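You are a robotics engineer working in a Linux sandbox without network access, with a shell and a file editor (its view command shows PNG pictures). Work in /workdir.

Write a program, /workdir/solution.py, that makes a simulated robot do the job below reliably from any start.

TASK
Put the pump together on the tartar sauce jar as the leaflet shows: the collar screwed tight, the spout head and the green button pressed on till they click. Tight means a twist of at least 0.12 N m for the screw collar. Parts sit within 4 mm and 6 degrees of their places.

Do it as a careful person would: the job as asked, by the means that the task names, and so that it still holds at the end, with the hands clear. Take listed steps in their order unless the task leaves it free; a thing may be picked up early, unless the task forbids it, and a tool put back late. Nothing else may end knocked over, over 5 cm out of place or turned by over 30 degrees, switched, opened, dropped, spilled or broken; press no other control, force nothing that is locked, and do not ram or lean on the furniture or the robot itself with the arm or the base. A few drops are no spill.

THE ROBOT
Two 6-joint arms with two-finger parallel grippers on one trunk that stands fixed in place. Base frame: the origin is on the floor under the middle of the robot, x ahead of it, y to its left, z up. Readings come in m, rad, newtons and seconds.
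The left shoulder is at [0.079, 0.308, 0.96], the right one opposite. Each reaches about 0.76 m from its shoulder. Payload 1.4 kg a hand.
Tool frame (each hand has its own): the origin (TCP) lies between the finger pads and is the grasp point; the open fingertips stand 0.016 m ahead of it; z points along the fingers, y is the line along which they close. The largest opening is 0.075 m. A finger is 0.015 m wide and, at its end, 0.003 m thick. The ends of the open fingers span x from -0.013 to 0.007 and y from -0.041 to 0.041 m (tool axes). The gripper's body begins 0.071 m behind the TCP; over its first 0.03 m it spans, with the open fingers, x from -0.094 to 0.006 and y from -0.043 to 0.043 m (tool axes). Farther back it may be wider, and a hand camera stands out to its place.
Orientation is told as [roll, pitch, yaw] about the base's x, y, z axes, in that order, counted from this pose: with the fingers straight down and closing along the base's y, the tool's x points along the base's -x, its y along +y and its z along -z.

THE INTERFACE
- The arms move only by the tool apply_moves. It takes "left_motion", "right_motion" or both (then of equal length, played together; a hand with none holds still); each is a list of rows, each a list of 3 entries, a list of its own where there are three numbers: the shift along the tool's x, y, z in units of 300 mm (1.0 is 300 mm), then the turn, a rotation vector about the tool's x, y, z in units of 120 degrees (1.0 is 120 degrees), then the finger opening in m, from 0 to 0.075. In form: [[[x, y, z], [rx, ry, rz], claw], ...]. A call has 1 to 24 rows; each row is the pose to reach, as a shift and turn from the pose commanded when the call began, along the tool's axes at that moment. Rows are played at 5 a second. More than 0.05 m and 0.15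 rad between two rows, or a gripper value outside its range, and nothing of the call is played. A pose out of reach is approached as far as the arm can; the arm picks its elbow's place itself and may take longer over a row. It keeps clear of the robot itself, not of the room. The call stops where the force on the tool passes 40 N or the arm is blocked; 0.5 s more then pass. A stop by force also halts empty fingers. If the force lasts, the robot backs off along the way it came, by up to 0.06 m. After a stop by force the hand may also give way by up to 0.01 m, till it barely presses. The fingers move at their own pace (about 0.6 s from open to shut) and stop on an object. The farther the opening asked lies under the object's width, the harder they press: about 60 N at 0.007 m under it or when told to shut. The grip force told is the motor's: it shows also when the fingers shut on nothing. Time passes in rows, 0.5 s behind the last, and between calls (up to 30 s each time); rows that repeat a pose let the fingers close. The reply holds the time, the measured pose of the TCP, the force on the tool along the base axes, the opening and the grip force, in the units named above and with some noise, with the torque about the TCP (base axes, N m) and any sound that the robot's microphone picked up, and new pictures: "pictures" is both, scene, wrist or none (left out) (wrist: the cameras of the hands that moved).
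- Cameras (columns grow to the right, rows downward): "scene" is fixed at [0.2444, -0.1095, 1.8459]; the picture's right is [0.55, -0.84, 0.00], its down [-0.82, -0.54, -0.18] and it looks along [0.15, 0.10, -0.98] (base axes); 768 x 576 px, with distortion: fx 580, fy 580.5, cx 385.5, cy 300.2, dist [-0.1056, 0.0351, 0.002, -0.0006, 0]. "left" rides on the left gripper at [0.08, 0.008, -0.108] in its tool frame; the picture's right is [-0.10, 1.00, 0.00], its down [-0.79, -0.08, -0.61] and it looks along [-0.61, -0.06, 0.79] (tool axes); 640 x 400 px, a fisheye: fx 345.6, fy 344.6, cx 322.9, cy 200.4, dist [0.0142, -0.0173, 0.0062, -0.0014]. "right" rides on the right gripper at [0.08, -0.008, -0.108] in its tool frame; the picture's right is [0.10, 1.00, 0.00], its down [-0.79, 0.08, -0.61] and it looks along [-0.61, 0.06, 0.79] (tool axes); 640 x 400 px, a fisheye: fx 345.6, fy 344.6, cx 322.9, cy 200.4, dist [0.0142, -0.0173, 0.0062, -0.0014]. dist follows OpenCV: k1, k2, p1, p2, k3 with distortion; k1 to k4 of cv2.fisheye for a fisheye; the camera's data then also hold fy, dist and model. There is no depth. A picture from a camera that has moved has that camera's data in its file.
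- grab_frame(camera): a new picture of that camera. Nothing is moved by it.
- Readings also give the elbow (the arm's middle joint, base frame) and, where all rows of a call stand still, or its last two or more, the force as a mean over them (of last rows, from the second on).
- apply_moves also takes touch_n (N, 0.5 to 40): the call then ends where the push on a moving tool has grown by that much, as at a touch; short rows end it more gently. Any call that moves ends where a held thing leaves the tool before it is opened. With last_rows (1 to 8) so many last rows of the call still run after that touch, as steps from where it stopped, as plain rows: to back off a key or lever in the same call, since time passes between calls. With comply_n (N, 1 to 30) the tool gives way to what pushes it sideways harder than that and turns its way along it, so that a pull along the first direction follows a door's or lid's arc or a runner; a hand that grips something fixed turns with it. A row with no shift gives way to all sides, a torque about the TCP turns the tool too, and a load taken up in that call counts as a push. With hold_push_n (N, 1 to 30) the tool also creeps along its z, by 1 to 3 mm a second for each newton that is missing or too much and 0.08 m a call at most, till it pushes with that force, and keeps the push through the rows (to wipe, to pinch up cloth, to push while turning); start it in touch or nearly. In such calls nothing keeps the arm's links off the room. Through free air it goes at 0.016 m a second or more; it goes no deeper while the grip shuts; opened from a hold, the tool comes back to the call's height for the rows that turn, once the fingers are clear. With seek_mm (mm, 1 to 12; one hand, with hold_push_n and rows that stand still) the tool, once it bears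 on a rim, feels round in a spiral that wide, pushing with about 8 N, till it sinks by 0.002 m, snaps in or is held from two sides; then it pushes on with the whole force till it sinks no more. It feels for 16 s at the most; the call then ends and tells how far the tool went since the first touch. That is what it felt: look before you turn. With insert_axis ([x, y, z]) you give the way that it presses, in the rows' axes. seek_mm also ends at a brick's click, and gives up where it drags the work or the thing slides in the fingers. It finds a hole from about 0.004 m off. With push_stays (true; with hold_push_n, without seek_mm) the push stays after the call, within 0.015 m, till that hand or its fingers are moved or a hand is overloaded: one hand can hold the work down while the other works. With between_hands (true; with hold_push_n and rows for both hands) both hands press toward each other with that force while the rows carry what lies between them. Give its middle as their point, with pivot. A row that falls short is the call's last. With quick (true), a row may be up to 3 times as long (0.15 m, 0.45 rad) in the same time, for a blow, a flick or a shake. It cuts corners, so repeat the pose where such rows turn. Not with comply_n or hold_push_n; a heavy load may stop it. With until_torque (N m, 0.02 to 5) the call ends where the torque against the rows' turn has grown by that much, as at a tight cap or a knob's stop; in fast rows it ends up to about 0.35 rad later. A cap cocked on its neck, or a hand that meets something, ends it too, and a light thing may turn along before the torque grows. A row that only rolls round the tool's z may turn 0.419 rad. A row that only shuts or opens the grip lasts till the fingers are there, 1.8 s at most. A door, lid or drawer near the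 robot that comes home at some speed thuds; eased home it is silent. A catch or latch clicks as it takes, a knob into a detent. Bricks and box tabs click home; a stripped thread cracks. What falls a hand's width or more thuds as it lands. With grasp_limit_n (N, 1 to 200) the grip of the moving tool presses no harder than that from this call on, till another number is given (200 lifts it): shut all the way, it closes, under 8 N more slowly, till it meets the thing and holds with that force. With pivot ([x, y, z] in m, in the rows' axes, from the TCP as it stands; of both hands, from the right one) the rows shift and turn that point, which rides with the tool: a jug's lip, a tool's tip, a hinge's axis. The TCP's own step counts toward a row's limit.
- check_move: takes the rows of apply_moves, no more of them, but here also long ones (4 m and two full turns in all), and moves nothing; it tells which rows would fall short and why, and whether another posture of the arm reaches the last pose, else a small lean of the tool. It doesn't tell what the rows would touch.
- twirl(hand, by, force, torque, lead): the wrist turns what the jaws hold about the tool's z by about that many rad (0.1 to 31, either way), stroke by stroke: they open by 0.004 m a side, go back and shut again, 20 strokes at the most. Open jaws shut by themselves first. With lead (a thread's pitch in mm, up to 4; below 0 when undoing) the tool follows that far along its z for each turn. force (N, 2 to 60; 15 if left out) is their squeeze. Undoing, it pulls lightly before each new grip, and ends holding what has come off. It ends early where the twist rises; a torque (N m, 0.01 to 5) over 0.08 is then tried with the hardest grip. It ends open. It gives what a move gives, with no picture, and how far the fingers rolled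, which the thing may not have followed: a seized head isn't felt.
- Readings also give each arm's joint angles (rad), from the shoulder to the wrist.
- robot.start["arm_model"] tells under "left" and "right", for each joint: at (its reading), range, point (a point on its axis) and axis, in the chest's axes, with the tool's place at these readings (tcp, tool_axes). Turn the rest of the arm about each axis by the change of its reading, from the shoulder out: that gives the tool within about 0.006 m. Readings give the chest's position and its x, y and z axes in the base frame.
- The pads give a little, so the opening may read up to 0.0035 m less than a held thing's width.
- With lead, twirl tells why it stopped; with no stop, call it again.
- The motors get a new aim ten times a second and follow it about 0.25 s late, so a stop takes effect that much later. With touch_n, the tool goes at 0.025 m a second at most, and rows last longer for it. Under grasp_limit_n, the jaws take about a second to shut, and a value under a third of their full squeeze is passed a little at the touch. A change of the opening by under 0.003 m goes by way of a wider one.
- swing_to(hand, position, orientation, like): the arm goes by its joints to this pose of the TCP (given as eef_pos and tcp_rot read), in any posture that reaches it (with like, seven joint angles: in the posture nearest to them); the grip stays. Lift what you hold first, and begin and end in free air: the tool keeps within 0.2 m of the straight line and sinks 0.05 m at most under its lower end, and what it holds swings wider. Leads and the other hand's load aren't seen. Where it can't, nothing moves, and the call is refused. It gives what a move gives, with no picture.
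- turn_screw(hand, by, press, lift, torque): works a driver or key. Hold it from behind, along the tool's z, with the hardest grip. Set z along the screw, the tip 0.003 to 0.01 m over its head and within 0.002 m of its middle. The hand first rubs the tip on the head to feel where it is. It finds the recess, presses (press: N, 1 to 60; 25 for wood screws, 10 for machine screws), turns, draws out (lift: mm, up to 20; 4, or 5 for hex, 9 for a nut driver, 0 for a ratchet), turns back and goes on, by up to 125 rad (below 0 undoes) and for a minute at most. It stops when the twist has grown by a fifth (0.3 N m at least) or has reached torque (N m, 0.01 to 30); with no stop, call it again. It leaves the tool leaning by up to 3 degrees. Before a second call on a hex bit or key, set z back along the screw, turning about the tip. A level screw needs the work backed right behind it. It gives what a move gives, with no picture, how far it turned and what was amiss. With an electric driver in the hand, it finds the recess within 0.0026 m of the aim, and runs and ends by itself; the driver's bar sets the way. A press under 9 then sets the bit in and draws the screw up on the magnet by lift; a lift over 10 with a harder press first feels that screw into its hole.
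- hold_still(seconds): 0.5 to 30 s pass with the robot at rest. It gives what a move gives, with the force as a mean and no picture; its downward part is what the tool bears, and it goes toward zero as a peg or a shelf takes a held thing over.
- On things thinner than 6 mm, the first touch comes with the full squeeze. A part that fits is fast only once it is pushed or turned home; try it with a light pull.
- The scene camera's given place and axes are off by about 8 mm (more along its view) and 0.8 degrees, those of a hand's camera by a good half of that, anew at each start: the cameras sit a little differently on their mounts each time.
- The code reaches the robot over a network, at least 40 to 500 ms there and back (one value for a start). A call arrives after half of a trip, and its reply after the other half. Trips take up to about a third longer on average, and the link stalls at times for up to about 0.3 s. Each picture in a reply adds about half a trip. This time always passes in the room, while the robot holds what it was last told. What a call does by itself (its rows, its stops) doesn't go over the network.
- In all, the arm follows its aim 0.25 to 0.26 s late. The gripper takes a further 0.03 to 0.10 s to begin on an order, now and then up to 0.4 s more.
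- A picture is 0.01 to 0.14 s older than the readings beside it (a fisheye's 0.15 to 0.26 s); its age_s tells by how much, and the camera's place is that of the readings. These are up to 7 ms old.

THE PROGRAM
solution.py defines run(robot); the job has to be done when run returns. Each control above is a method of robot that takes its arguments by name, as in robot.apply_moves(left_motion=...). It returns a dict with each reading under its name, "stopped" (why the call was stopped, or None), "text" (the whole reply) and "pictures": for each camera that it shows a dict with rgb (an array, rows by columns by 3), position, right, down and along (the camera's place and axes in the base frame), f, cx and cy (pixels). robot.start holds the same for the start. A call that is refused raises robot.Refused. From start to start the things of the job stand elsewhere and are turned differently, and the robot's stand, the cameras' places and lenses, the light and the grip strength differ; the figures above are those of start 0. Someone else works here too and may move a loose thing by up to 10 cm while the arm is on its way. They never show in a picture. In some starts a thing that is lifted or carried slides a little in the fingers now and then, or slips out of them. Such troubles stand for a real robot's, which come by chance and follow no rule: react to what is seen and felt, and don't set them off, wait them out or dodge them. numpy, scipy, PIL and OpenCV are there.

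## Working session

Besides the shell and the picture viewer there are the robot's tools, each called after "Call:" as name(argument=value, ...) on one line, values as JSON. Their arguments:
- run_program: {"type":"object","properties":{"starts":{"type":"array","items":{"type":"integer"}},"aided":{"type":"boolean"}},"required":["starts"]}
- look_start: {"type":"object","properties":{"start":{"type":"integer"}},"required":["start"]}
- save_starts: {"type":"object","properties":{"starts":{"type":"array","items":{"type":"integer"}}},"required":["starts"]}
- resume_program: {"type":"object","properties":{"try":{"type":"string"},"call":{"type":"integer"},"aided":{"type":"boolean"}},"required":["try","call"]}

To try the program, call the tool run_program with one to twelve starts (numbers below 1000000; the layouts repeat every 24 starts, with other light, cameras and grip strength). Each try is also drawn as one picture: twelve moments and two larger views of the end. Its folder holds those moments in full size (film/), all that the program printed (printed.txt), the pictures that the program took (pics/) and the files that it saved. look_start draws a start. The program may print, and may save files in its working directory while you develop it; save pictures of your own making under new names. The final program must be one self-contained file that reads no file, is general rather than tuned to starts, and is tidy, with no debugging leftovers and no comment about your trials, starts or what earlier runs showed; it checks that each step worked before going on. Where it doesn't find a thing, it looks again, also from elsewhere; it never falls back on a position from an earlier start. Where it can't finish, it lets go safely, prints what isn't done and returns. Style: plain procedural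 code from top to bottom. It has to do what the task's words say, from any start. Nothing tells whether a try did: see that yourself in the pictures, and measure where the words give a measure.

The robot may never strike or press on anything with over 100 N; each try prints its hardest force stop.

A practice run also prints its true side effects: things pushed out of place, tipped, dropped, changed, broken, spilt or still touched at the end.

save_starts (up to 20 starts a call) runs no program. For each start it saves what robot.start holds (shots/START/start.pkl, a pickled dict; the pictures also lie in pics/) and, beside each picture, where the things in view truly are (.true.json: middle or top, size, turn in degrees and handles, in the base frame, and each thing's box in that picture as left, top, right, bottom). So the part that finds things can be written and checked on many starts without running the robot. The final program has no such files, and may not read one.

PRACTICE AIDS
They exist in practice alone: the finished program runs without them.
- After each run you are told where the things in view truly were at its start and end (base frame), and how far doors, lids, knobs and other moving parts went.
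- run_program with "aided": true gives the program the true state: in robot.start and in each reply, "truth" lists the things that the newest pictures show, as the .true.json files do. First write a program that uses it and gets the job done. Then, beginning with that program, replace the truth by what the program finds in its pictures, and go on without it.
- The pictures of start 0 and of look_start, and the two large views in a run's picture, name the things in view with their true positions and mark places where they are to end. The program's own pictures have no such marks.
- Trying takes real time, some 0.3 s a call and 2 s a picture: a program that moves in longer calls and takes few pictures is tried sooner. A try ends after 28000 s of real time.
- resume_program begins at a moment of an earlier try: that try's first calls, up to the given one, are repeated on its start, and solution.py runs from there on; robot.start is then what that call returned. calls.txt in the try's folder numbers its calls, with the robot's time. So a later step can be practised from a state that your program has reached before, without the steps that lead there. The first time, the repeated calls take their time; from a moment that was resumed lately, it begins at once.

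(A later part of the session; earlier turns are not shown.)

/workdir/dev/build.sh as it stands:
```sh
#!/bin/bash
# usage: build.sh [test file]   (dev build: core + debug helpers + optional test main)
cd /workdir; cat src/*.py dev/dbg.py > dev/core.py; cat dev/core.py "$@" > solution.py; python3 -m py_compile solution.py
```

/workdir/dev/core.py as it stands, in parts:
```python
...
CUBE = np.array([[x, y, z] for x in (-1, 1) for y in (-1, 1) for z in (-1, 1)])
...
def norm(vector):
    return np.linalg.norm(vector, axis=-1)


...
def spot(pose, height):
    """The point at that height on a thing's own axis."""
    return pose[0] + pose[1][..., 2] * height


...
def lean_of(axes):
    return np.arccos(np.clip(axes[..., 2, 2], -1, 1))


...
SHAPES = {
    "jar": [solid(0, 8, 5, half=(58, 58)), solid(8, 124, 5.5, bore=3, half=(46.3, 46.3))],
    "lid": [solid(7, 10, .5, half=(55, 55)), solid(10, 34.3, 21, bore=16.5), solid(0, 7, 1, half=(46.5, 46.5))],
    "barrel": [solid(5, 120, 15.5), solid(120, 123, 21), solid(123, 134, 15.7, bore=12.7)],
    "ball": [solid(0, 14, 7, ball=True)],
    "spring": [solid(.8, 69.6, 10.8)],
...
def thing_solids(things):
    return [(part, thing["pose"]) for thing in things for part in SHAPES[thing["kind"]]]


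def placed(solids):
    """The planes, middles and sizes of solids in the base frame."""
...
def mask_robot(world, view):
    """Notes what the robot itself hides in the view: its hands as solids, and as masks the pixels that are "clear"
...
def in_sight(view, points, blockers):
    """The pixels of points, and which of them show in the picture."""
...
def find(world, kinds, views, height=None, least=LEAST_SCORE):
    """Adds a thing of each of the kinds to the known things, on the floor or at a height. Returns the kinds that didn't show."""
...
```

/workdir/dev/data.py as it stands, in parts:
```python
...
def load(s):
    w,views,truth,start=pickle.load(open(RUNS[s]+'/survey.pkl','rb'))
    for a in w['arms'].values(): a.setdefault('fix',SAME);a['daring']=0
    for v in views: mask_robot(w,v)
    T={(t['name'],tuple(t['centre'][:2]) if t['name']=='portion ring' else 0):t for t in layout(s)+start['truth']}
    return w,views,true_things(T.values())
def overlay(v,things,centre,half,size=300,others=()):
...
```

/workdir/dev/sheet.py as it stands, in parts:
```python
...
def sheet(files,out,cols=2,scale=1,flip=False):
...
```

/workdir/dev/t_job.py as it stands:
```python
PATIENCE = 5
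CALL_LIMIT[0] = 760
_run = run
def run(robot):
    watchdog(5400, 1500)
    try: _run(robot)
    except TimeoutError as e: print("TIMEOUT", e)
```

Call:
run_program(starts=[72,73,74,75,76,77,78,79], aided=true)

```text
start 72: the program ran to its end; ended at 584 s after 220 calls; force stops 0; side effects: pump barrel on the floor; picture: runs/031_start72/film.png
truly, at the start (base frame, m): steel sauce jar middle [0.367, -0.1, 0.802], turned -96.0 degrees; square jar lid middle [0.529, 0.181, 0.765], turned 60.0 degrees; pump barrel middle [0.364, 0.005, 0.801], turned 110.0 degrees; valve ball middle [0.55, -0.198, 0.747], turned 39.0 degrees; pump spring middle [0.678, 0.112, 0.775], turned 150.0 degrees; pump plunger middle [0.575, -0.26, 0.8], turned -90.0 degrees; portion ring middle [0.469, -0.198, 0.745], turned -139.0 degrees; portion ring middle [0.613, -0.139, 0.745], turned 155.0 degrees; screw collar middle [0.385, -0.223, 0.763], turned -166.0 degrees; spout head middle [0.403, -0.48, 0.758], turned 146.0 degrees; push button middle [0.663, -0.272, 0.748], turned 142.0 degrees; grey spout board middle [0.495, -0.325, 0.75], turned -90.0 degrees; grey pump board middle [0.489, 0.155, 0.755], turned -91.0 degrees
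truly, at the end (base frame, m): steel sauce jar middle [0.367, -0.1, 0.802], turned -96.0 degrees; square jar lid middle [0.525, 0.041, 0.765], turned 76.0 degrees; pump barrel middle [0.402, 0.085, 0.018], turned 107.0 degrees; valve ball middle [0.533, -0.191, 0.747], turned 40.0 degrees; pump spring middle [0.547, -0.079, 0.751], turned 167.0 degrees; pump plunger middle [0.483, -0.094, 0.749], turned 104.0 degrees; portion ring middle [0.469, -0.198, 0.745], turned -139.0 degrees; portion ring middle [0.644, -0.203, 0.745], turned -36.0 degrees; screw collar middle [0.401, -0.246, 0.763], turned -169.0 degrees; spout head middle [0.426, -0.557, 0.75], turned 177.0 degrees; push button middle [0.643, -0.238, 0.753], turned 142.0 degrees; grey spout board middle [0.495, -0.325, 0.75], turned -90.0 degrees
spout from [ 0.38 -0.44  0.9 ] [([0.426, -0.557, 0.75], [0.728, 0.773], 93, 177.0)] MISSING
plunger from [ 0.53 -0.15  0.84] [([0.483, -0.094, 0.749], [0.734, 0.764], 94, 104.0)] MISSING
barrel from [0.37 0.04 0.79] [([0.402, 0.085, 0.018], [-0.007, 0.044], 87, 107.0)] [0.48 0.18 0.81]
spring from [0.54 0.09 0.79] [([0.538, -0.017, 0.751], [0.737, 0.765], 90, -122.0)] [ 0.53 -0.01  0.75]
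collar from [ 0.4  -0.24  0.83] [([0.401, -0.246, 0.763], [0.748, 0.779], 0, -169.0)] [ 0.4  -0.24  0.76]
button from [ 0.63 -0.22  0.8 ] [([0.641, -0.234, 0.753], [0.738, 0.768], 16, 141.0)] [ 0.64 -0.22  0.75]
ring from [ 0.54 -0.06  0.89] [([0.469, -0.198, 0.745], [0.74, 0.751], 0, -139.0), ([0.545, -0.071, 0.745], [0.74, 0.751], 0, 168.0)] [ 0.54 -0.06  0.75]
ball from [ 0.53 -0.18  0.77] [([0.533, -0.191, 0.747], [0.74, 0.754], 3, 40.0)] [ 0.53 -0.18  0.75]
lid from [0.52 0.06 0.95] [([0.525, 0.041, 0.765], [0.739, 0.792], 8, 76.0)] [0.52 0.05 0.76]

start 73: the program ran to its end; ended at 641 s after 233 calls; force stops 0; side effects: none; picture: runs/031_start73/film.png
truly, at the start (base frame, m): steel sauce jar middle [0.619, -0.034, 0.802], turned 178.0 degrees; square jar lid middle [0.554, 0.259, 0.765], turned 32.0 degrees; pump barrel middle [0.346, 0.106, 0.807], turned 129.0 degrees; valve ball middle [0.311, -0.202, 0.747], turned -91.0 degrees; pump spring middle [0.348, -0.116, 0.775], turned 145.0 degrees; pump plunger middle [0.575, -0.21, 0.8], turned -90.0 degrees; portion ring middle [0.329, -0.015, 0.745], turned 140.0 degrees; portion ring middle [0.332, -0.258, 0.745], turned -150.0 degrees; screw collar middle [0.429, -0.332, 0.763], turned 10.0 degrees; spout head middle [0.439, -0.451, 0.758], turned 13.0 degrees; push button middle [0.51, -0.14, 0.748], turned 172.0 degrees; grey spout board middle [0.495, -0.275, 0.75], turned -90.0 degrees; grey pump board middle [0.525, 0.225, 0.755], turned -95.0 degrees
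truly, at the end (base frame, m): steel sauce jar middle [0.619, -0.034, 0.802], turned 178.0 degrees; square jar lid middle [0.512, 0.157, 0.771], turned 42.0 degrees; pump barrel middle [0.197, 0.076, 0.064], turned 175.0 degrees; valve ball middle [0.389, -0.116, 0.747], turned -96.0 degrees; pump spring middle [0.407, -0.054, 0.751], turned 125.0 degrees; pump plunger middle [0.509, -0.02, 0.749], turned -166.0 degrees; portion ring middle [0.202, -0.005, 0.051], turned 130.0 degrees; portion ring middle [0.332, -0.258, 0.745], turned -150.0 degrees; screw collar middle [0.396, -0.185, 0.763], turned 51.0 degrees; spout head middle [0.443, -0.262, 0.766], turned 17.0 degrees; push button middle [0.498, -0.117, 0.748], turned 174.0 degrees; grey spout board middle [0.495, -0.275, 0.75], turned -90.0 degrees
spout from [ 0.48 -0.25  0.88] [([0.443, -0.258, 0.766], [0.744, 0.789], 3, 16.0)] [ 0.47 -0.25  0.77]
plunger from [ 0.51 -0.09  0.86] [([0.513, -0.091, 0.793], [0.74, 0.845], 0, -109.0)] MISSING
barrel from [0.35 0.1  0.79] [([0.432, 0.105, 0.758], [0.727, 0.79], 87, 89.0)] [0.42 0.28 0.8 ]
spring from [ 0.36 -0.11  0.8 ] [([0.407, -0.054, 0.751], [0.735, 0.766], 90, 125.0)] [ 0.4  -0.05  0.75]
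collar from [ 0.45 -0.24  0.84] [([0.396, -0.185, 0.763], [0.748, 0.779], 180, 51.0)] [ 0.39 -0.18  0.76]
button from [ 0.5  -0.12  0.81] [([0.498, -0.117, 0.748], [0.74, 0.756], 0, 174.0)] [ 0.49 -0.12  0.75]
ring from [ 0.35 -0.01  0.8 ] [([0.202, -0.005, 0.051], [0.046, 0.057], 0, 130.0), ([0.332, -0.258, 0.745], [0.74, 0.751], 0, -150.0)] MISSING
ball from [ 0.39 -0.11  0.86] [([0.389, -0.116, 0.747], [0.739, 0.755], 5, -96.0)] [ 0.39 -0.12  0.75]
lid from [0.51 0.16 0.82] [([0.512, 0.157, 0.771], [0.747, 0.795], 5, 42.0)] [0.51 0.16 0.76]

start 74: the program ran to its end; ended at 649 s after 229 calls; force stops 0; side effects: none; picture: runs/031_start74/film.png
truly, at the start (base frame, m): steel sauce jar middle [0.53, 0.034, 0.802], turned 98.0 degrees; square jar lid middle [0.566, 0.251, 0.765], turned 80.0 degrees; pump barrel middle [0.488, 0.477, 0.807], turned 25.0 degrees; valve ball middle [0.565, 0.137, 0.747], turned 111.0 degrees; pump spring middle [0.319, 0.271, 0.783], turned -132.0 degrees; pump plunger middle [0.525, -0.11, 0.8], turned -90.0 degrees; portion ring middle [0.421, -0.335, 0.745], turned 125.0 degrees; portion ring middle [0.321, -0.117, 0.753], turned -18.0 degrees; screw collar middle [0.437, -0.121, 0.763], turned 30.0 degrees; spout head middle [0.341, 0.011, 0.758], turned -124.0 degrees; push button middle [0.276, -0.253, 0.748], turned -23.0 degrees; grey spout board middle [0.445, -0.175, 0.75], turned -90.0 degrees; grey pump board middle [0.452, 0.278, 0.755], turned -90.0 degrees
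truly, at the end (base frame, m): steel sauce jar middle [0.53, 0.034, 0.802], turned 98.0 degrees; square jar lid middle [0.542, 0.258, 0.765], turned 81.0 degrees; pump barrel middle [0.516, 0.12, 0.758], turned -76.0 degrees; pump spring middle [0.398, 0.223, 0.759], turned -120.0 degrees; pump plunger middle [0.569, -0.117, 0.759], turned -104.0 degrees; portion ring middle [0.421, -0.335, 0.745], turned 125.0 degrees; portion ring middle [0.389, -0.048, 0.745], turned 30.0 degrees; screw collar middle [0.432, -0.115, 0.763], turned 32.0 degrees; spout head middle [0.417, 0.017, 0.75], turned -107.0 degrees; push button middle [0.369, -0.143, 0.756], turned -7.0 degrees; grey pump board middle [0.452, 0.278, 0.755], turned -90.0 degrees
spout from [ 0.34 -0.02  0.92] [([0.417, 0.017, 0.75], [0.728, 0.773], 93, -107.0)] [ 0.41 -0.02  0.76]
plunger from [ 0.52 -0.1   0.79] [([0.566, -0.116, 0.759], [0.731, 0.787], 105, -105.0)] MISSING
barrel from [0.48 0.21 0.81] [([0.484, 0.208, 0.815], [0.748, 0.882], 0, 26.0)] [0.48 0.21 0.81]
spring from [0.35 0.23 0.83] [([0.398, 0.223, 0.759], [0.743, 0.774], 90, -120.0)] [0.39 0.23 0.76]
collar from [ 0.44 -0.11  0.81] [([0.431, -0.115, 0.763], [0.748, 0.779], 0, 33.0)] [ 0.43 -0.11  0.76]
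button from [ 0.37 -0.14  0.89] [([0.368, -0.144, 0.756], [0.748, 0.764], 0, -7.0)] [ 0.37 -0.14  0.76]
ring from [ 0.4  -0.06  0.87] [([0.421, -0.335, 0.745], [0.74, 0.751], 0, 125.0), ([0.389, -0.048, 0.745], [0.74, 0.751], 180, 30.0)] [ 0.39 -0.04  0.75]
ball from [0.48 0.22 0.96] [([0.486, 0.21, 0.759], [0.749, 0.769], 23, 89.0)] [ 0.38 -0.02  0.75]
lid from [0.54 0.26 0.87] [([0.542, 0.258, 0.765], [0.748, 0.783], 0, 81.0)] [0.54 0.26 0.76]

start 75: the program ran to its end; ended at 613 s after 227 calls; force stops 0; side effects: none; picture: runs/031_start75/film.png
truly, at the start (base frame, m): steel sauce jar middle [0.626, 0.049, 0.802], turned 85.0 degrees; square jar lid middle [0.643, 0.205, 0.765], turned 72.0 degrees; pump barrel middle [0.425, 0.385, 0.815], turned -13.0 degrees; valve ball middle [0.43, 0.244, 0.755], turned 95.0 degrees; pump spring middle [0.553, 0.332, 0.783], turned 176.0 degrees; pump plunger middle [0.625, -0.11, 0.801], turned -90.0 degrees; portion ring middle [0.412, 0.111, 0.745], turned -172.0 degrees; portion ring middle [0.707, -0.154, 0.745], turned -5.0 degrees; screw collar middle [0.584, -0.308, 0.76], turned -134.0 degrees; spout head middle [0.54, -0.191, 0.766], turned -90.0 degrees; push button middle [0.433, 0.029, 0.748], turned -136.0 degrees; grey pump board middle [0.545, 0.285, 0.755], turned -90.0 degrees; grey spout board middle [0.545, -0.175, 0.75], turned -90.0 degrees
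truly, at the end (base frame, m): steel sauce jar middle [0.626, 0.049, 0.802], turned 85.0 degrees; square jar lid middle [0.61, 0.208, 0.765], turned 75.0 degrees; pump barrel middle [0.443, 0.278, 0.815], turned -16.0 degrees; valve ball middle [0.437, 0.187, 0.755], turned 73.0 degrees; pump spring middle [0.535, 0.262, 0.783], turned 172.0 degrees; pump plunger middle [0.549, -0.049, 0.793], turned -92.0 degrees; portion ring middle [0.413, 0.098, 0.745], turned -161.0 degrees; portion ring middle [0.707, -0.154, 0.745], turned -5.0 degrees; screw collar middle [0.58, -0.305, 0.76], turned -134.0 degrees; spout head middle [0.533, -0.146, 0.766], turned -92.0 degrees; push button middle [0.431, 0.033, 0.748], turned -140.0 degrees
spout from [ 0.51 -0.18  0.83] [([0.533, -0.146, 0.766], [0.744, 0.789], 3, -92.0)] [ 0.52 -0.19  0.76]
plunger from [ 0.54 -0.06  0.86] [([0.549, -0.049, 0.793], [0.74, 0.845], 0, -92.0)] MISSING
barrel from [0.44 0.27 0.82] [([0.442, 0.278, 0.815], [0.748, 0.882], 0, -16.0)] [0.44 0.27 0.81]
spring from [0.53 0.25 0.81] [([0.535, 0.262, 0.783], [0.748, 0.818], 0, 172.0)] [0.53 0.26 0.78]
collar from [ 0.57 -0.31  0.8 ] [([0.58, -0.305, 0.76], [0.738, 0.782], 10, -134.0)] [ 0.57 -0.31  0.76]
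button from [0.43 0.02 0.79] [([0.431, 0.033, 0.748], [0.74, 0.756], 0, -140.0)] [0.42 0.03 0.75]
ring from [0.41 0.09 0.8 ] [([0.413, 0.098, 0.745], [0.74, 0.751], 0, -161.0), ([0.707, -0.154, 0.745], [0.74, 0.751], 0, -5.0)] [0.41 0.09 0.75]
ball from [0.43 0.19 0.82] [([0.437, 0.187, 0.755], [0.744, 0.766], 42, 73.0)] [0.43 0.18 0.76]
lid from [0.61 0.2  0.81] [([0.61, 0.208, 0.765], [0.748, 0.783], 0, 75.0)] [0.6  0.2  0.76]

start 76: the program ran to its end; ended at 532 s after 208 calls; force stops 0; side effects: none; picture: runs/031_start76/film.png
truly, at the start (base frame, m): steel sauce jar middle [0.427, 0.124, 0.802], turned 19.0 degrees; square jar lid middle [0.625, 0.344, 0.765], turned -12.0 degrees; pump barrel middle [0.481, 0.361, 0.815], turned 126.0 degrees; valve ball middle [0.355, 0.31, 0.747], turned 106.0 degrees; pump spring middle [0.499, 0.432, 0.783], turned -157.0 degrees; pump plunger middle [0.575, -0.06, 0.801], turned -90.0 degrees; portion ring middle [0.559, -0.166, 0.753], turned 164.0 degrees; portion ring middle [0.47, -0.201, 0.753], turned -84.0 degrees; screw collar middle [0.593, -0.246, 0.761], turned 105.0 degrees; spout head middle [0.326, -0.162, 0.758], turned 72.0 degrees; push button middle [0.475, -0.043, 0.756], turned -19.0 degrees; grey pump board middle [0.513, 0.351, 0.755], turned -91.0 degrees; grey spout board middle [0.495, -0.125, 0.75], turned -90.0 degrees
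truly, at the end (base frame, m): steel sauce jar middle [0.427, 0.124, 0.802], turned 19.0 degrees; square jar lid middle [0.597, 0.378, 0.765], turned -12.0 degrees; pump barrel middle [0.465, 0.372, 0.815], turned 124.0 degrees; valve ball middle [0.352, 0.35, 0.747], turned 103.0 degrees; pump spring middle [0.527, 0.51, 0.751], turned 178.0 degrees; pump plunger middle [0.484, -0.167, 0.757], turned 98.0 degrees; portion ring middle [0.538, -0.15, 0.753], turned 173.0 degrees; portion ring middle [0.47, -0.201, 0.753], turned -84.0 degrees; screw collar middle [0.677, -0.238, 0.767], turned 98.0 degrees; spout head middle [0.339, -0.163, 0.756], turned 135.0 degrees; push button middle [0.469, -0.038, 0.756], turned -20.0 degrees; grey pump board middle [0.513, 0.351, 0.755], turned -91.0 degrees
spout from [ 0.36 -0.1   0.82] [([0.339, -0.163, 0.756], [0.73, 0.783], 141, 135.0)] [ 0.31 -0.14  0.75]
plunger from [ 0.55 -0.05  0.78] [([0.492, -0.165, 0.757], [0.738, 0.777], 94, 83.0)] MISSING
barrel from [0.46 0.38 0.79] [([0.465, 0.372, 0.815], [0.748, 0.882], 0, 124.0)] [0.45 0.38 0.81]
spring from [0.47 0.47 0.84] [([0.527, 0.51, 0.751], [0.737, 0.765], 90, 178.0)] [0.51 0.52 0.75]
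collar from [ 0.56 -0.17  0.82] [([0.677, -0.238, 0.767], [0.731, 0.803], 90, 98.0)] [ 0.69 -0.24  0.76]
button from [ 0.46 -0.03  0.82] [([0.469, -0.038, 0.756], [0.748, 0.764], 0, -20.0)] [ 0.46 -0.03  0.75]
ring from [ 0.54 -0.14  0.79] [([0.538, -0.15, 0.753], [0.748, 0.759], 0, 173.0), ([0.47, -0.201, 0.753], [0.748, 0.759], 0, -84.0)] [ 0.53 -0.14  0.75]
ball from [0.35 0.35 0.84] [([0.352, 0.35, 0.747], [0.736, 0.758], 135, 103.0)] [0.34 0.35 0.75]
lid from [0.58 0.38 0.8 ] [([0.597, 0.378, 0.765], [0.748, 0.783], 0, -12.0)] [0.58 0.39 0.76]

start 77: the program ran to its end; ended at 582 s after 225 calls; force stops 0; side effects: none; picture: runs/031_start77/film.png
truly, at the start (base frame, m): steel sauce jar middle [0.442, 0.081, 0.802], turned -79.0 degrees; square jar lid middle [0.565, 0.32, 0.765], turned -87.0 degrees; pump barrel middle [0.347, 0.409, 0.807], turned -162.0 degrees; valve ball middle [0.51, 0.434, 0.755], turned 131.0 degrees; pump spring middle [0.619, 0.13, 0.775], turned -9.0 degrees; pump plunger middle [0.575, -0.06, 0.801], turned -90.0 degrees; portion ring middle [0.634, -0.024, 0.752], turned -34.0 degrees; portion ring middle [0.335, 0.052, 0.745], turned -71.0 degrees; screw collar middle [0.644, -0.088, 0.761], turned 75.0 degrees; spout head middle [0.49, -0.141, 0.766], turned -90.0 degrees; push button middle [0.441, -0.242, 0.754], turned -145.0 degrees; grey spout board middle [0.495, -0.125, 0.75], turned -90.0 degrees; grey pump board middle [0.545, 0.359, 0.755], turned -97.0 degrees
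truly, at the end (base frame, m): steel sauce jar middle [0.442, 0.081, 0.802], turned -79.0 degrees; square jar lid middle [0.548, 0.335, 0.765], turned -84.0 degrees; pump barrel middle [0.384, 0.297, 0.807], turned -162.0 degrees; valve ball middle [0.476, 0.405, 0.755], turned 99.0 degrees; pump spring middle [0.541, 0.112, 0.751], turned -102.0 degrees; pump plunger middle [0.471, -0.01, 0.758], turned -123.0 degrees; portion ring middle [0.634, -0.023, 0.752], turned -33.0 degrees; portion ring middle [0.329, 0.056, 0.745], turned -78.0 degrees; screw collar middle [0.633, -0.089, 0.763], turned 73.0 degrees; spout head middle [0.494, -0.114, 0.766], turned -91.0 degrees; push button middle [0.446, -0.233, 0.756], turned -145.0 degrees
spout from [ 0.48 -0.17  0.82] [([0.494, -0.114, 0.766], [0.744, 0.789], 3, -91.0)] [ 0.49 -0.17  0.76]
plunger from [ 0.56 -0.08  0.85] [([0.471, -0.011, 0.758], [0.74, 0.776], 92, -123.0)] MISSING
barrel from [0.4  0.29 0.79] [([0.384, 0.297, 0.807], [0.74, 0.874], 0, -162.0)] [0.39 0.29 0.8 ]
spring from [0.59 0.1  0.78] [([0.541, 0.112, 0.751], [0.74, 0.762], 90, -102.0)] [0.56 0.09 0.75]
collar from [ 0.62 -0.11  0.79] [([0.633, -0.089, 0.763], [0.737, 0.789], 19, 73.0)] [ 0.63 -0.11  0.76]
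button from [ 0.44 -0.24  0.8 ] [([0.446, -0.233, 0.756], [0.748, 0.764], 0, -145.0)] [ 0.44 -0.25  0.76]
ring from [0.33 0.04 0.8 ] [([0.634, -0.023, 0.752], [0.737, 0.766], 35, -33.0), ([0.329, 0.056, 0.745], [0.74, 0.751], 0, -78.0)] [0.33 0.05 0.75]
ball from [0.53 0.38 0.85] [([0.508, 0.394, 0.755], [0.747, 0.763], 5, 132.0)] [0.52 0.38 0.76]
lid from [0.57 0.33 0.81] [([0.548, 0.335, 0.765], [0.748, 0.783], 0, -84.0)] [0.56 0.32 0.76]

start 78: the program ran to its end; ended at 625 s after 240 calls; force stops 0; side effects: none; picture: runs/031_start78/film.png
truly, at the start (base frame, m): steel sauce jar middle [0.614, -0.079, 0.802], turned 155.0 degrees; square jar lid middle [0.49, 0.254, 0.765], turned 116.0 degrees; pump barrel middle [0.402, -0.033, 0.807], turned -71.0 degrees; valve ball middle [0.595, 0.073, 0.755], turned -97.0 degrees; pump spring middle [0.39, 0.071, 0.783], turned -84.0 degrees; pump plunger middle [0.575, -0.26, 0.801], turned -90.0 degrees; portion ring middle [0.478, -0.44, 0.751], turned -13.0 degrees; portion ring middle [0.432, -0.099, 0.745], turned -153.0 degrees; screw collar middle [0.367, -0.394, 0.763], turned 130.0 degrees; spout head middle [0.49, -0.341, 0.766], turned -90.0 degrees; push button middle [0.365, -0.132, 0.748], turned 114.0 degrees; grey spout board middle [0.495, -0.325, 0.75], turned -90.0 degrees; grey pump board middle [0.502, 0.141, 0.755], turned -91.0 degrees
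truly, at the end (base frame, m): steel sauce jar middle [0.614, -0.079, 0.802], turned 155.0 degrees; square jar lid middle [0.488, 0.117, 0.792], turned 113.0 degrees; pump barrel middle [0.45, 0.039, 0.764], turned -35.0 degrees; valve ball middle [0.565, 0.066, 0.755], turned -102.0 degrees; pump spring middle [0.389, 0.071, 0.783], turned -85.0 degrees; pump plunger middle [0.515, -0.024, 0.749], turned -9.0 degrees; portion ring middle [0.478, -0.44, 0.751], turned -13.0 degrees; portion ring middle [0.426, -0.091, 0.745], turned -146.0 degrees; screw collar middle [0.437, -0.155, 0.755], turned 126.0 degrees; spout head middle [0.485, -0.209, 0.763], turned -87.0 degrees; push button middle [0.387, -0.102, 0.748], turned 108.0 degrees; grey spout board middle [0.495, -0.325, 0.75], turned -90.0 degrees
spout from [ 0.49 -0.25  0.87] [([0.478, -0.21, 0.763], [0.735, 0.792], 10, -82.0)] [ 0.48 -0.26  0.76]
plunger from [ 0.49 -0.09  0.94] [([0.515, -0.024, 0.749], [0.732, 0.766], 94, -9.0)] [ 0.57 -0.26  0.76]
barrel from [ 0.4  -0.04  0.78] [([0.45, 0.04, 0.764], [0.729, 0.799], 85, -37.0)] [0.45 0.03 0.76]
spring from [0.39 0.07 0.8 ] [([0.39, 0.071, 0.783], [0.748, 0.818], 0, -85.0)] [0.39 0.06 0.78]
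collar from [ 0.44 -0.2   0.88] [([0.437, -0.155, 0.755], [0.74, 0.771], 0, 126.0)] [ 0.44 -0.16  0.76]
button from [ 0.39 -0.11  0.84] [([0.389, -0.101, 0.748], [0.74, 0.756], 0, 109.0)] [ 0.39 -0.11  0.75]
ring from [ 0.43 -0.1   0.79] [([0.478, -0.44, 0.751], [0.739, 0.764], 32, -13.0), ([0.426, -0.091, 0.745], [0.74, 0.751], 0, -146.0)] [ 0.43 -0.1   0.74]
ball from [0.56 0.06 0.79] [([0.565, 0.066, 0.755], [0.746, 0.764], 15, -102.0)] [0.57 0.06 0.76]
lid from [0.48 0.09 0.85] [([0.488, 0.117, 0.792], [0.743, 0.842], 26, 113.0)] [ 0.57 -0.28  0.75]

start 79: the program ran to its end; ended at 573 s after 214 calls; force stops 0; side effects: pump barrel on the floor; picture: runs/031_start79/film.png
truly, at the start (base frame, m): steel sauce jar middle [0.599, 0.086, 0.802], turned 82.0 degrees; square jar lid middle [0.527, 0.408, 0.765], turned 119.0 degrees; pump barrel middle [0.314, 0.174, 0.807], turned 106.0 degrees; valve ball middle [0.42, 0.202, 0.747], turned -21.0 degrees; pump spring middle [0.29, 0.028, 0.775], turned 148.0 degrees; pump plunger middle [0.525, -0.06, 0.801], turned -90.0 degrees; portion ring middle [0.442, -0.232, 0.753], turned 54.0 degrees; portion ring middle [0.278, -0.02, 0.745], turned 81.0 degrees; screw collar middle [0.524, -0.217, 0.763], turned -73.0 degrees; spout head middle [0.404, -0.002, 0.762], turned 45.0 degrees; push button middle [0.35, -0.164, 0.756], turned 83.0 degrees; grey spout board middle [0.445, -0.125, 0.75], turned -90.0 degrees; grey pump board middle [0.445, 0.335, 0.755], turned -90.0 degrees
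truly, at the end (base frame, m): steel sauce jar middle [0.539, 0.13, 0.802], turned 79.0 degrees; square jar lid middle [0.434, 0.345, 0.765], turned -115.0 degrees; valve ball middle [0.414, 0.197, 0.747], turned -17.0 degrees; pump spring middle [0.401, 0.042, 0.751], turned -40.0 degrees; pump plunger middle [0.452, -0.106, 0.757], turned 99.0 degrees; portion ring middle [0.448, -0.163, 0.753], turned 62.0 degrees; portion ring middle [0.278, -0.02, 0.745], turned 81.0 degrees; screw collar middle [0.5, -0.18, 0.763], turned -55.0 degrees; spout head middle [0.4, 0.001, 0.762], turned 50.0 degrees; push button middle [0.415, -0.083, 0.756], turned 74.0 degrees; grey pump board middle [0.445, 0.335, 0.755], turned -90.0 degrees
spout trouble the fingers missed the spout
plunger from [ 0.54 -0.05  0.78] [([0.448, -0.094, 0.757], [0.738, 0.777], 94, -66.0)] MISSING
barrel from [0.33 0.17 0.78] [([-0.534, 0.607, 0.018], [-0.014, 0.051], 87, -153.0)] [0.5  0.4  0.81]
spring from [0.36 0.01 0.84] [([0.401, 0.042, 0.751], [0.735, 0.766], 90, -40.0)] [0.41 0.05 0.76]
collar from [ 0.52 -0.17  0.81] [([0.5, -0.18, 0.763], [0.748, 0.779], 0, -55.0)] [ 0.52 -0.17  0.76]
button from [ 0.43 -0.07  0.91] [([0.415, -0.083, 0.756], [0.748, 0.764], 0, 74.0)] [ 0.43 -0.07  0.76]
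ring from [ 0.47 -0.15  0.84] [([0.448, -0.163, 0.753], [0.748, 0.759], 0, 62.0), ([0.278, -0.02, 0.745], [0.74, 0.751], 0, 81.0)] [ 0.47 -0.15  0.75]
ball from [0.42 0.21 0.79] [([0.414, 0.197, 0.747], [0.736, 0.758], 37, -17.0)] [0.42 0.04 0.75]
lid from [0.5  0.24 0.93] [([0.434, 0.345, 0.765], [0.748, 0.783], 180, -115.0)] [0.44 0.35 0.76]
```

```bash
cd /workdir; ls -la runs/031_start7*/cases.pkl; cat dev/sheet.py; cat dev/ld.py
```

```text
-rw-r--r-- 1 agent agent 36931803 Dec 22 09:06 runs/031_start72/cases.pkl
-rw-r--r-- 1 agent agent 40497709 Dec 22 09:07 runs/031_start73/cases.pkl
-rw-r--r-- 1 agent agent 39096864 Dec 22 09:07 runs/031_start74/cases.pkl
-rw-r--r-- 1 agent agent 36103512 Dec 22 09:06 runs/031_start75/cases.pkl
-rw-r--r-- 1 agent agent 34590112 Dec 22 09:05 runs/031_start76/cases.pkl
-rw-r--r-- 1 agent agent 37427572 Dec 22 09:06 runs/031_start77/cases.pkl
-rw-r--r-- 1 agent agent 39772286 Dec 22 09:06 runs/031_start78/cases.pkl
-rw-r--r-- 1 agent agent 34694220 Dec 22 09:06 runs/031_start79/cases.pkl
import sys,cv2,numpy as np,os
def sheet(files,out,cols=2,scale=1,flip=False):
    ims=[]
    for f in files:
        im=cv2.imread(f) if isinstance(f,str) else f
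        if flip: im=im[::-1,::-1].copy()
        if scale!=1: im=cv2.resize(im,None,fx=scale,fy=scale,interpolation=cv2.INTER_AREA if scale<1 else cv2.INTER_CUBIC)
        if isinstance(f,str): cv2.putText(im,os.path.basename(f)[:-4],(4,14),0,.45,(0,255,255),1)
        ims.append(im)
    H=max(i.shape[0] for i in ims);W=max(i.shape[1] for i in ims)
    rows=(len(ims)+cols-1)//cols;S=np.zeros((H*rows,W*cols,3),np.uint8)
    for k,im in enumerate(ims): S[k//cols*H:k//cols*H+im.shape[0],k%cols*W:k%cols*W+im.shape[1]]=im
    cv2.imwrite(out,S)
if __name__=='__main__':
    sheet(sys.argv[4:],'/workdir/pics/s.png',int(sys.argv[1]),float(sys.argv[2]),int(sys.argv[3]))
from data import *
def shots(run):
    w=pickle.load(open(glob.glob(f'/workdir/runs/{run}*/shots.pkl')[0],'rb'))
    for a in w['arms'].values(): a.setdefault('fix',SAME)
    for v in w['shots']: mask_robot(w,v)
    return w,w['shots']
```

```bash
cd /workdir; dev/build.sh dev/t_job.py; cd dev; cat > drops.py <<'E'
import os,sys,time
os.environ["OMP_NUM_THREADS"]=os.environ["OPENBLAS_NUM_THREADS"]="1"
from data import *
import core
def cases(kinds,starts=range(72,80)):
    for s in starts:
        w=pickle.load(open(f'/workdir/runs/031_start{s}/cases.pkl','rb'))
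        for c in w['cases']:
            if c['kind'] in kinds:
                for v in c['views']: mask_robot(w,v)
                w['things']=[dict(t) for t in c['things']]
                c['t']=min(c['truth'],key=lambda t:norm(np.array(t['centre'][:2])-c['at'][:2])) if c['truth'] else None
                yield s,w,c
if __name__=='__main__':
    log=[];core.note=lambda *a:log.append(a);ims=[]
    for s,w,c in cases(sys.argv[1].split(',')):
        t0=time.process_time();log.clear();k=c['kind']
        miss=find(w,[k],c['views']);t=c['t'];f=w['things'][-1]
        mid=spot(f['pose'],max(p['high'] for p in SHAPES[k][:3] if p['pose'][1][2,2]>.9)/2)
        print(s,k,t['centre'],t['tilt'],t['yaw'],'MISSING' if miss else ((mid-t['centre'])*1e3).round(),'' if miss else round(np.degrees(lean_of(f['pose'][1]))),[(float(round(float(a),2)),float(round(b,2)),l) for a,b,l in log[-1][2]],'%.1fs'%(time.process_time()-t0))
        if len(sys.argv)>2:
            vs=sorted([v for v in c['views'] if v['name']!='scene'],key=lambda v:-in_sight(v,np.array(t['centre'])+CUBE*.015,placed(v['solids']+thing_solids(c['things'])))[1].sum())[:2]
            for v in vs: ims.append(overlay(v,[] if miss else [f],t['centre'],int(sys.argv[2]),240,c['things']))
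    if ims: sheet(ims,'/workdir/pics/s.png',6,1,0)
E
timeout 500 python3 drops.py plunger 100
```

```text
72 plunger [0.483, -0.094, 0.749] 94 104.0 MISSING  [(0.4, 0.1, 0)] 1.4s
73 plunger [0.513, -0.091, 0.793] 0 -109.0 MISSING  [(0.4, 0.08, 0)] 1.2s
74 plunger [0.566, -0.116, 0.759] 105 -105.0 MISSING  [(0.4, 0.12, 0)] 1.7s
75 plunger [0.549, -0.049, 0.793] 0 -92.0 MISSING  [(0.4, 0.07, 0)] 1.7s
76 plunger [0.492, -0.165, 0.757] 94 83.0 MISSING  [(0.4, 0.07, 0)] 1.7s
77 plunger [0.471, -0.011, 0.758] 92 -123.0 MISSING  [(0.4, 0.13, 0)] 1.1s
78 plunger [0.515, -0.024, 0.749] 94 -9.0 [  52. -238.   49.] 0 [(0.4, 0.19, 0)] 1.6s
79 plunger [0.448, -0.094, 0.757] 94 -66.0 MISSING  [(0.4, 0.12, 1)] 1.1s
```

View /workdir/pics/s.png

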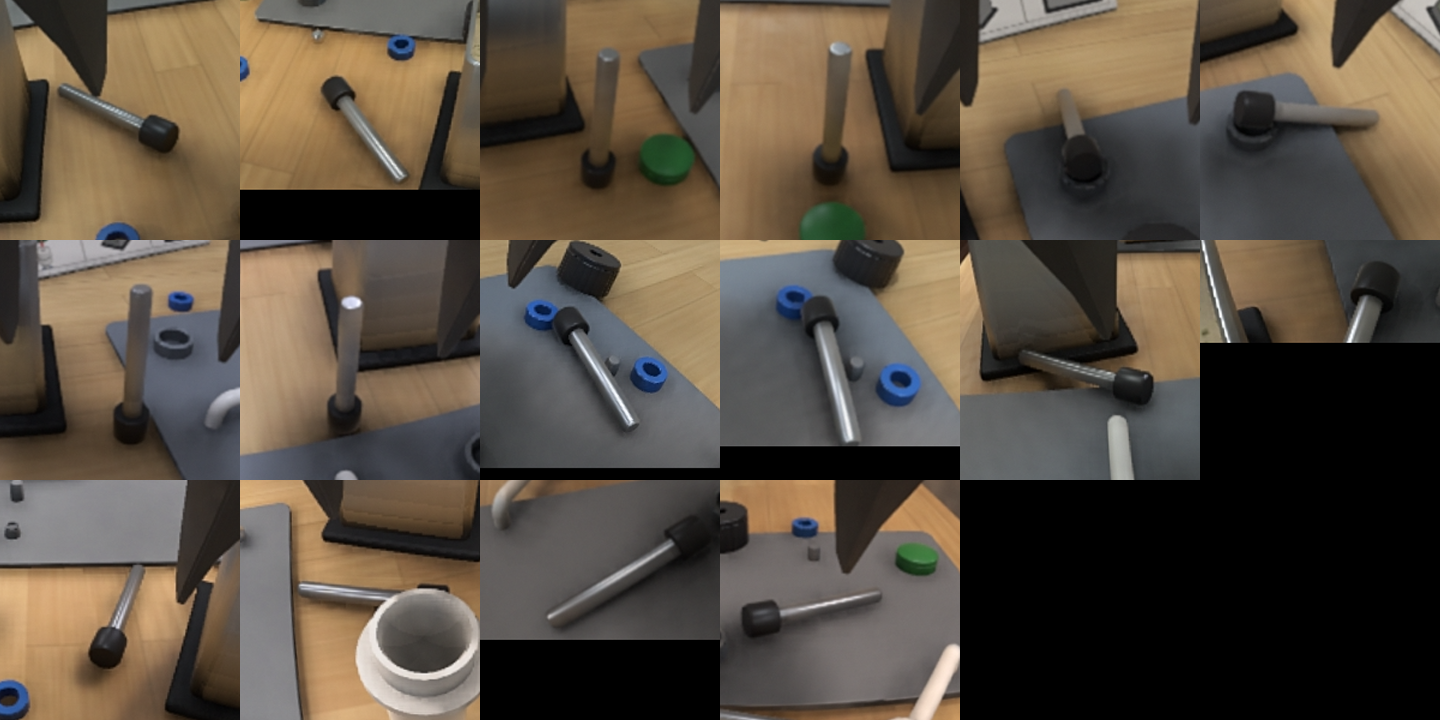

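```bash
cd /workdir/dev; timeout 550 python3 drops.py barrel,ball,lid,spring,ring,button & (cd /workdir/dev; timeout 500 python3 drops.py spout,collar 90 > /tmp/o2.txt); wait; cat /tmp/o2.txt
```

```text
72 barrel [0.402, 0.085, 0.018] 87 107.0 [ 81.  94. 797.] 0 [(0.51, 0.34, 0), (0.41, 0.15, 9), (0.39, 0.07, 0)] 4.4s
72 spring [0.538, -0.017, 0.751] 90 -122.0 [-7. 10.  1.] 92 [(0.45, 0.52, 92)] 1.5s
72 button [0.641, -0.234, 0.753] 16 141.0 [-2. 13. -2.] 16 [(0.26, 0.61, 16)] 0.9s
72 ring [0.545, -0.071, 0.745] 0 168.0 [-6. 10.  1.] 0 [(0.31, 0.6, 0)] 1.1s
72 ball [0.533, -0.191, 0.747] 3 40.0 [-2. 10.  0.] 0 [(0.48, 0.3400000035762787, 0)] 0.9s
72 lid [0.525, 0.041, 0.765] 8 76.0 [-9. 10.  1.] 8 [(0.69, 0.45, 8)] 2.9s
73 barrel [0.432, 0.105, 0.758] 87 89.0 [ -7. 170.  46.] 0 [(0.44, 0.29, 2), (0.43, 0.16, 0), (0.39, 0.14, 0), (0.39, 0.13, 4)] 4.4s
73 spring [0.407, -0.054, 0.751] 90 125.0 [-5.  1.  1.] 92 [(0.43, 0.52, 88)] 1.1s
73 button [0.498, -0.117, 0.748] 0 174.0 [-4.  0. -2.] 0 [(0.48, 0.55, 0)] 1.1s
73 ring [0.202, -0.005, 0.051] 0 130.0 MISSING  [(0.08, 0.15, 93), (0.08, 0.19, 98), (0.07, 0.21, 96), (0.07, 0.21, 93)] 1.6s
73 ball [0.389, -0.116, 0.747] 5 -96.0 [-4.  1. -0.] 0 [(0.41, 0.28999999165534973, 0), (0.38, 0.25999999046325684, 0)] 0.8s
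73 lid [0.512, 0.157, 0.771] 5 42.0 [-3.  2. -0.] 5 [(0.76, 0.46, 5)] 2.2s
74 barrel [0.484, 0.208, 0.815] 0 26.0 [-5.  5.  1.] 0 [(1.16, 0.34, 0)] 3.2s
74 spring [0.398, 0.223, 0.759] 90 -120.0 [-7.  5.  1.] 90 [(0.39, 0.54, 90)] 1.4s
74 button [0.368, -0.144, 0.756] 0 -7.0 [-2.  4. -2.] 0 [(0.39, 0.54, 0)] 0.7s
74 ring [0.389, -0.048, 0.745] 180 30.0 [-3.  4.  0.] 0 [(0.24, 0.54, 0)] 0.9s
74 ball [0.486, 0.21, 0.759] 23 89.0 [-102. -230.  -12.] 0 [(0.25, 0.17000000178813934, 0), (0.23, 0.1599999964237213, 0), (0.19, 0.12999999523162842, 0), (0.18, 0.11999999731779099, 0)] 1.0s
74 lid [0.542, 0.258, 0.765] 0 81.0 [-6.  6.  0.] 0 [(0.77, 0.43, 0)] 1.9s
75 barrel [0.442, 0.278, 0.815] 0 -16.0 [-4. -5. -0.] 0 [(1.15, 0.41, 0)] 3.0s
75 spring [0.535, 0.262, 0.783] 0 172.0 [-5. -6. -0.] 0 [(0.38, 0.45, 0)] 0.9s
75 button [0.431, 0.033, 0.748] 0 -140.0 [-9. -4. -2.] 0 [(0.46, 0.63, 0)] 0.7s
75 ring [0.413, 0.098, 0.745] 0 -161.0 [-8. -4.  0.] 0 [(0.27, 0.65, 0)] 0.9s
75 ball [0.437, 0.187, 0.755] 42 73.0 [-8. -4. -0.] 0 [(0.55, 0.3799999952316284, 0)] 0.7s
75 lid [0.61, 0.208, 0.765] 0 75.0 [-7. -7. -0.] 0 [(0.86, 0.5, 0)] 1.9s
76 barrel [0.465, 0.372, 0.815] 0 124.0 [-11.   6.  -1.] 0 [(0.95, 0.39, 0)] 2.7s
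76 spring [0.527, 0.51, 0.751] 90 178.0 [-15.   7.   0.] 90 [(0.35, 0.56, 90)] 0.8s
76 button [0.469, -0.038, 0.756] 0 -20.0 [-6.  7. -2.] 0 [(0.41, 0.52, 0)] 0.7s
76 ring [0.538, -0.15, 0.753] 0 173.0 [-4.  9.  0.] 0 [(0.41, 0.6, 0)] 0.8s
76 ball [0.352, 0.35, 0.747] 135 103.0 [-9.  5.  0.] 0 [(0.34, 0.23999999463558197, 0), (0.24, 0.17000000178813934, 0)] 0.5s
76 lid [0.597, 0.378, 0.765] 0 -12.0 [-12.   8.  -0.] 0 [(0.89, 0.54, 0)] 2.0s
77 barrel [0.384, 0.297, 0.807] 0 -162.0 [ 10. -10.   2.] 0 [(0.88, 0.35, 0)] 3.9s
77 spring [0.541, 0.112, 0.751] 90 -102.0 [ 18. -19.  -1.] 90 [(0.17, 0.33, 90), (0.17, 0.17, 0), (0.14, 0.3, 92), (0.13, 0.27, 94)] 1.6s
77 button [0.446, -0.233, 0.756] 0 -145.0 [ -9. -14.  -2.] 0 [(0.43, 0.56, 0)] 1.0s
77 ring [0.329, 0.056, 0.745] 0 -78.0 [ 0. -9.  1.] 0 [(0.26, 0.46, 0)] 1.2s
77 ball [0.508, 0.394, 0.755] 5 132.0 [ 12. -15.   0.] 0 [(0.43, 0.30000001192092896, 0)] 0.7s
77 lid [0.548, 0.335, 0.765] 0 -84.0 [ 11. -16.   1.] 0 [(0.76, 0.47, 0)] 1.3s
78 barrel [0.45, 0.04, 0.764] 85 -37.0 [  1. -11.  -1.] 81 [(0.34, 0.14, 0), (0.33, 0.16, 0), (0.33, 0.38, 81), (0.32, 0.09, 0)] 4.7s
78 spring [0.39, 0.071, 0.783] 0 -85.0 [ 2. -7. -0.] 0 [(0.48, 0.48, 0)] 2.1s
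78 button [0.389, -0.101, 0.748] 0 109.0 [ 2. -7. -2.] 0 [(0.47, 0.53, 0)] 1.1s
78 ring [0.426, -0.091, 0.745] 0 -146.0 [ 1. -7. -0.] 0 [(0.23, 0.63, 0)] 1.3s
78 ball [0.565, 0.066, 0.755] 15 -102.0 [  2. -10.  -0.] 0 [(0.56, 0.4000000059604645, 0)] 1.1s
78 lid [0.488, 0.117, 0.792] 26 113.0 [  85. -395.  -35.] 4 [(0.4, 0.12, 2), (0.35, 0.11, 4), (0.32, 0.13, 0), (0.32, 0.19, 4)] 4.8s
79 barrel [-0.534, 0.607, 0.018] 87 -153.0 [1030. -210.  797.] 0 [(0.55, 0.2, 0)] 3.6s
79 spring [0.401, 0.042, 0.751] 90 -40.0 [12. 10.  4.] 91 [(0.37, 0.46, 91), (0.26, 0.32, 91)] 1.4s
79 button [0.415, -0.083, 0.756] 0 74.0 [17. 11. -2.] 0 [(0.47, 0.51, 0)] 0.8s
79 ring [0.448, -0.163, 0.753] 0 62.0 [18. 12.  1.] 0 [(0.38, 0.57, 0)] 1.2s
79 ball [0.414, 0.197, 0.747] 37 -17.0 [  10. -157.   -0.] 0 [(0.37, 0.25999999046325684, 0), (0.34, 0.23999999463558197, 0), (0.28, 0.20000000298023224, 0), (0.28, 0.1899999976158142, 0)] 1.0s
79 lid [0.434, 0.345, 0.765] 180 -115.0 [ 7. 10. -0.] 0 [(0.45, 0.22, 0), (0.33, 0.21, 3)] 2.1s
72 spout [0.426, -0.557, 0.75] 93 177.0 MISSING  [(0.35, 0.1, 2)] 2.0s
72 collar [0.401, -0.246, 0.763] 0 -169.0 [-1.  7.  0.] 0 [(1.12, 0.52, 0)] 1.2s
73 spout [0.443, -0.258, 0.766] 3 16.0 [32. 11.  3.] 0 [(0.4, 0.41, 0)] 2.1s
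73 collar [0.396, -0.185, 0.763] 180 51.0 [-4.  1.  0.] 0 [(0.9, 0.44, 0)] 1.9s
74 spout [0.417, 0.017, 0.75] 93 -107.0 [-10. -34.  10.] 6 [(0.44, 0.2, 6), (0.32, 0.16, 10)] 2.7s
74 collar [0.431, -0.115, 0.763] 0 33.0 [-2.  5. -0.] 0 [(1.16, 0.58, 0)] 1.5s
75 spout [0.533, -0.146, 0.766] 3 -92.0 [-14. -44.   3.] 1 [(0.47, 0.47, 1)] 2.4s
75 collar [0.58, -0.305, 0.76] 10 -134.0 [-14.  -7.  -1.] 10 [(1.01, 0.61, 10)] 1.1s
76 spout [0.339, -0.163, 0.756] 141 135.0 [-31.  26.   3.] 6 [(0.39, 0.22, 6), (0.34, 0.13, 2)] 2.5s
76 collar [0.677, -0.238, 0.767] 90 98.0 [  8.  -0. -11.] 0 [(0.45, 0.19, 0), (0.33, 0.19, 12), (0.33, 0.23, 0), (0.32, 0.17, 0)] 1.3s
77 spout [0.494, -0.114, 0.766] 3 -91.0 [ -7. -54.   3.] 1 [(0.45, 0.48, 1)] 1.6s
77 collar [0.633, -0.089, 0.763] 19 73.0 [ -5. -21.  -0.] 20 [(0.88, 0.62, 20)] 1.5s
78 spout [0.478, -0.21, 0.763] 10 -82.0 [  6. -46.   5.] 6 [(0.44, 0.4, 6)] 1.9s
78 collar [0.437, -0.155, 0.755] 0 126.0 [ 0. -7. -0.] 0 [(1.17, 0.5, 0)] 1.2s
79 collar [0.5, -0.18, 0.763] 0 -55.0 [19. 12. -0.] 0 [(1.33, 0.61, 0)] 1.1s
```

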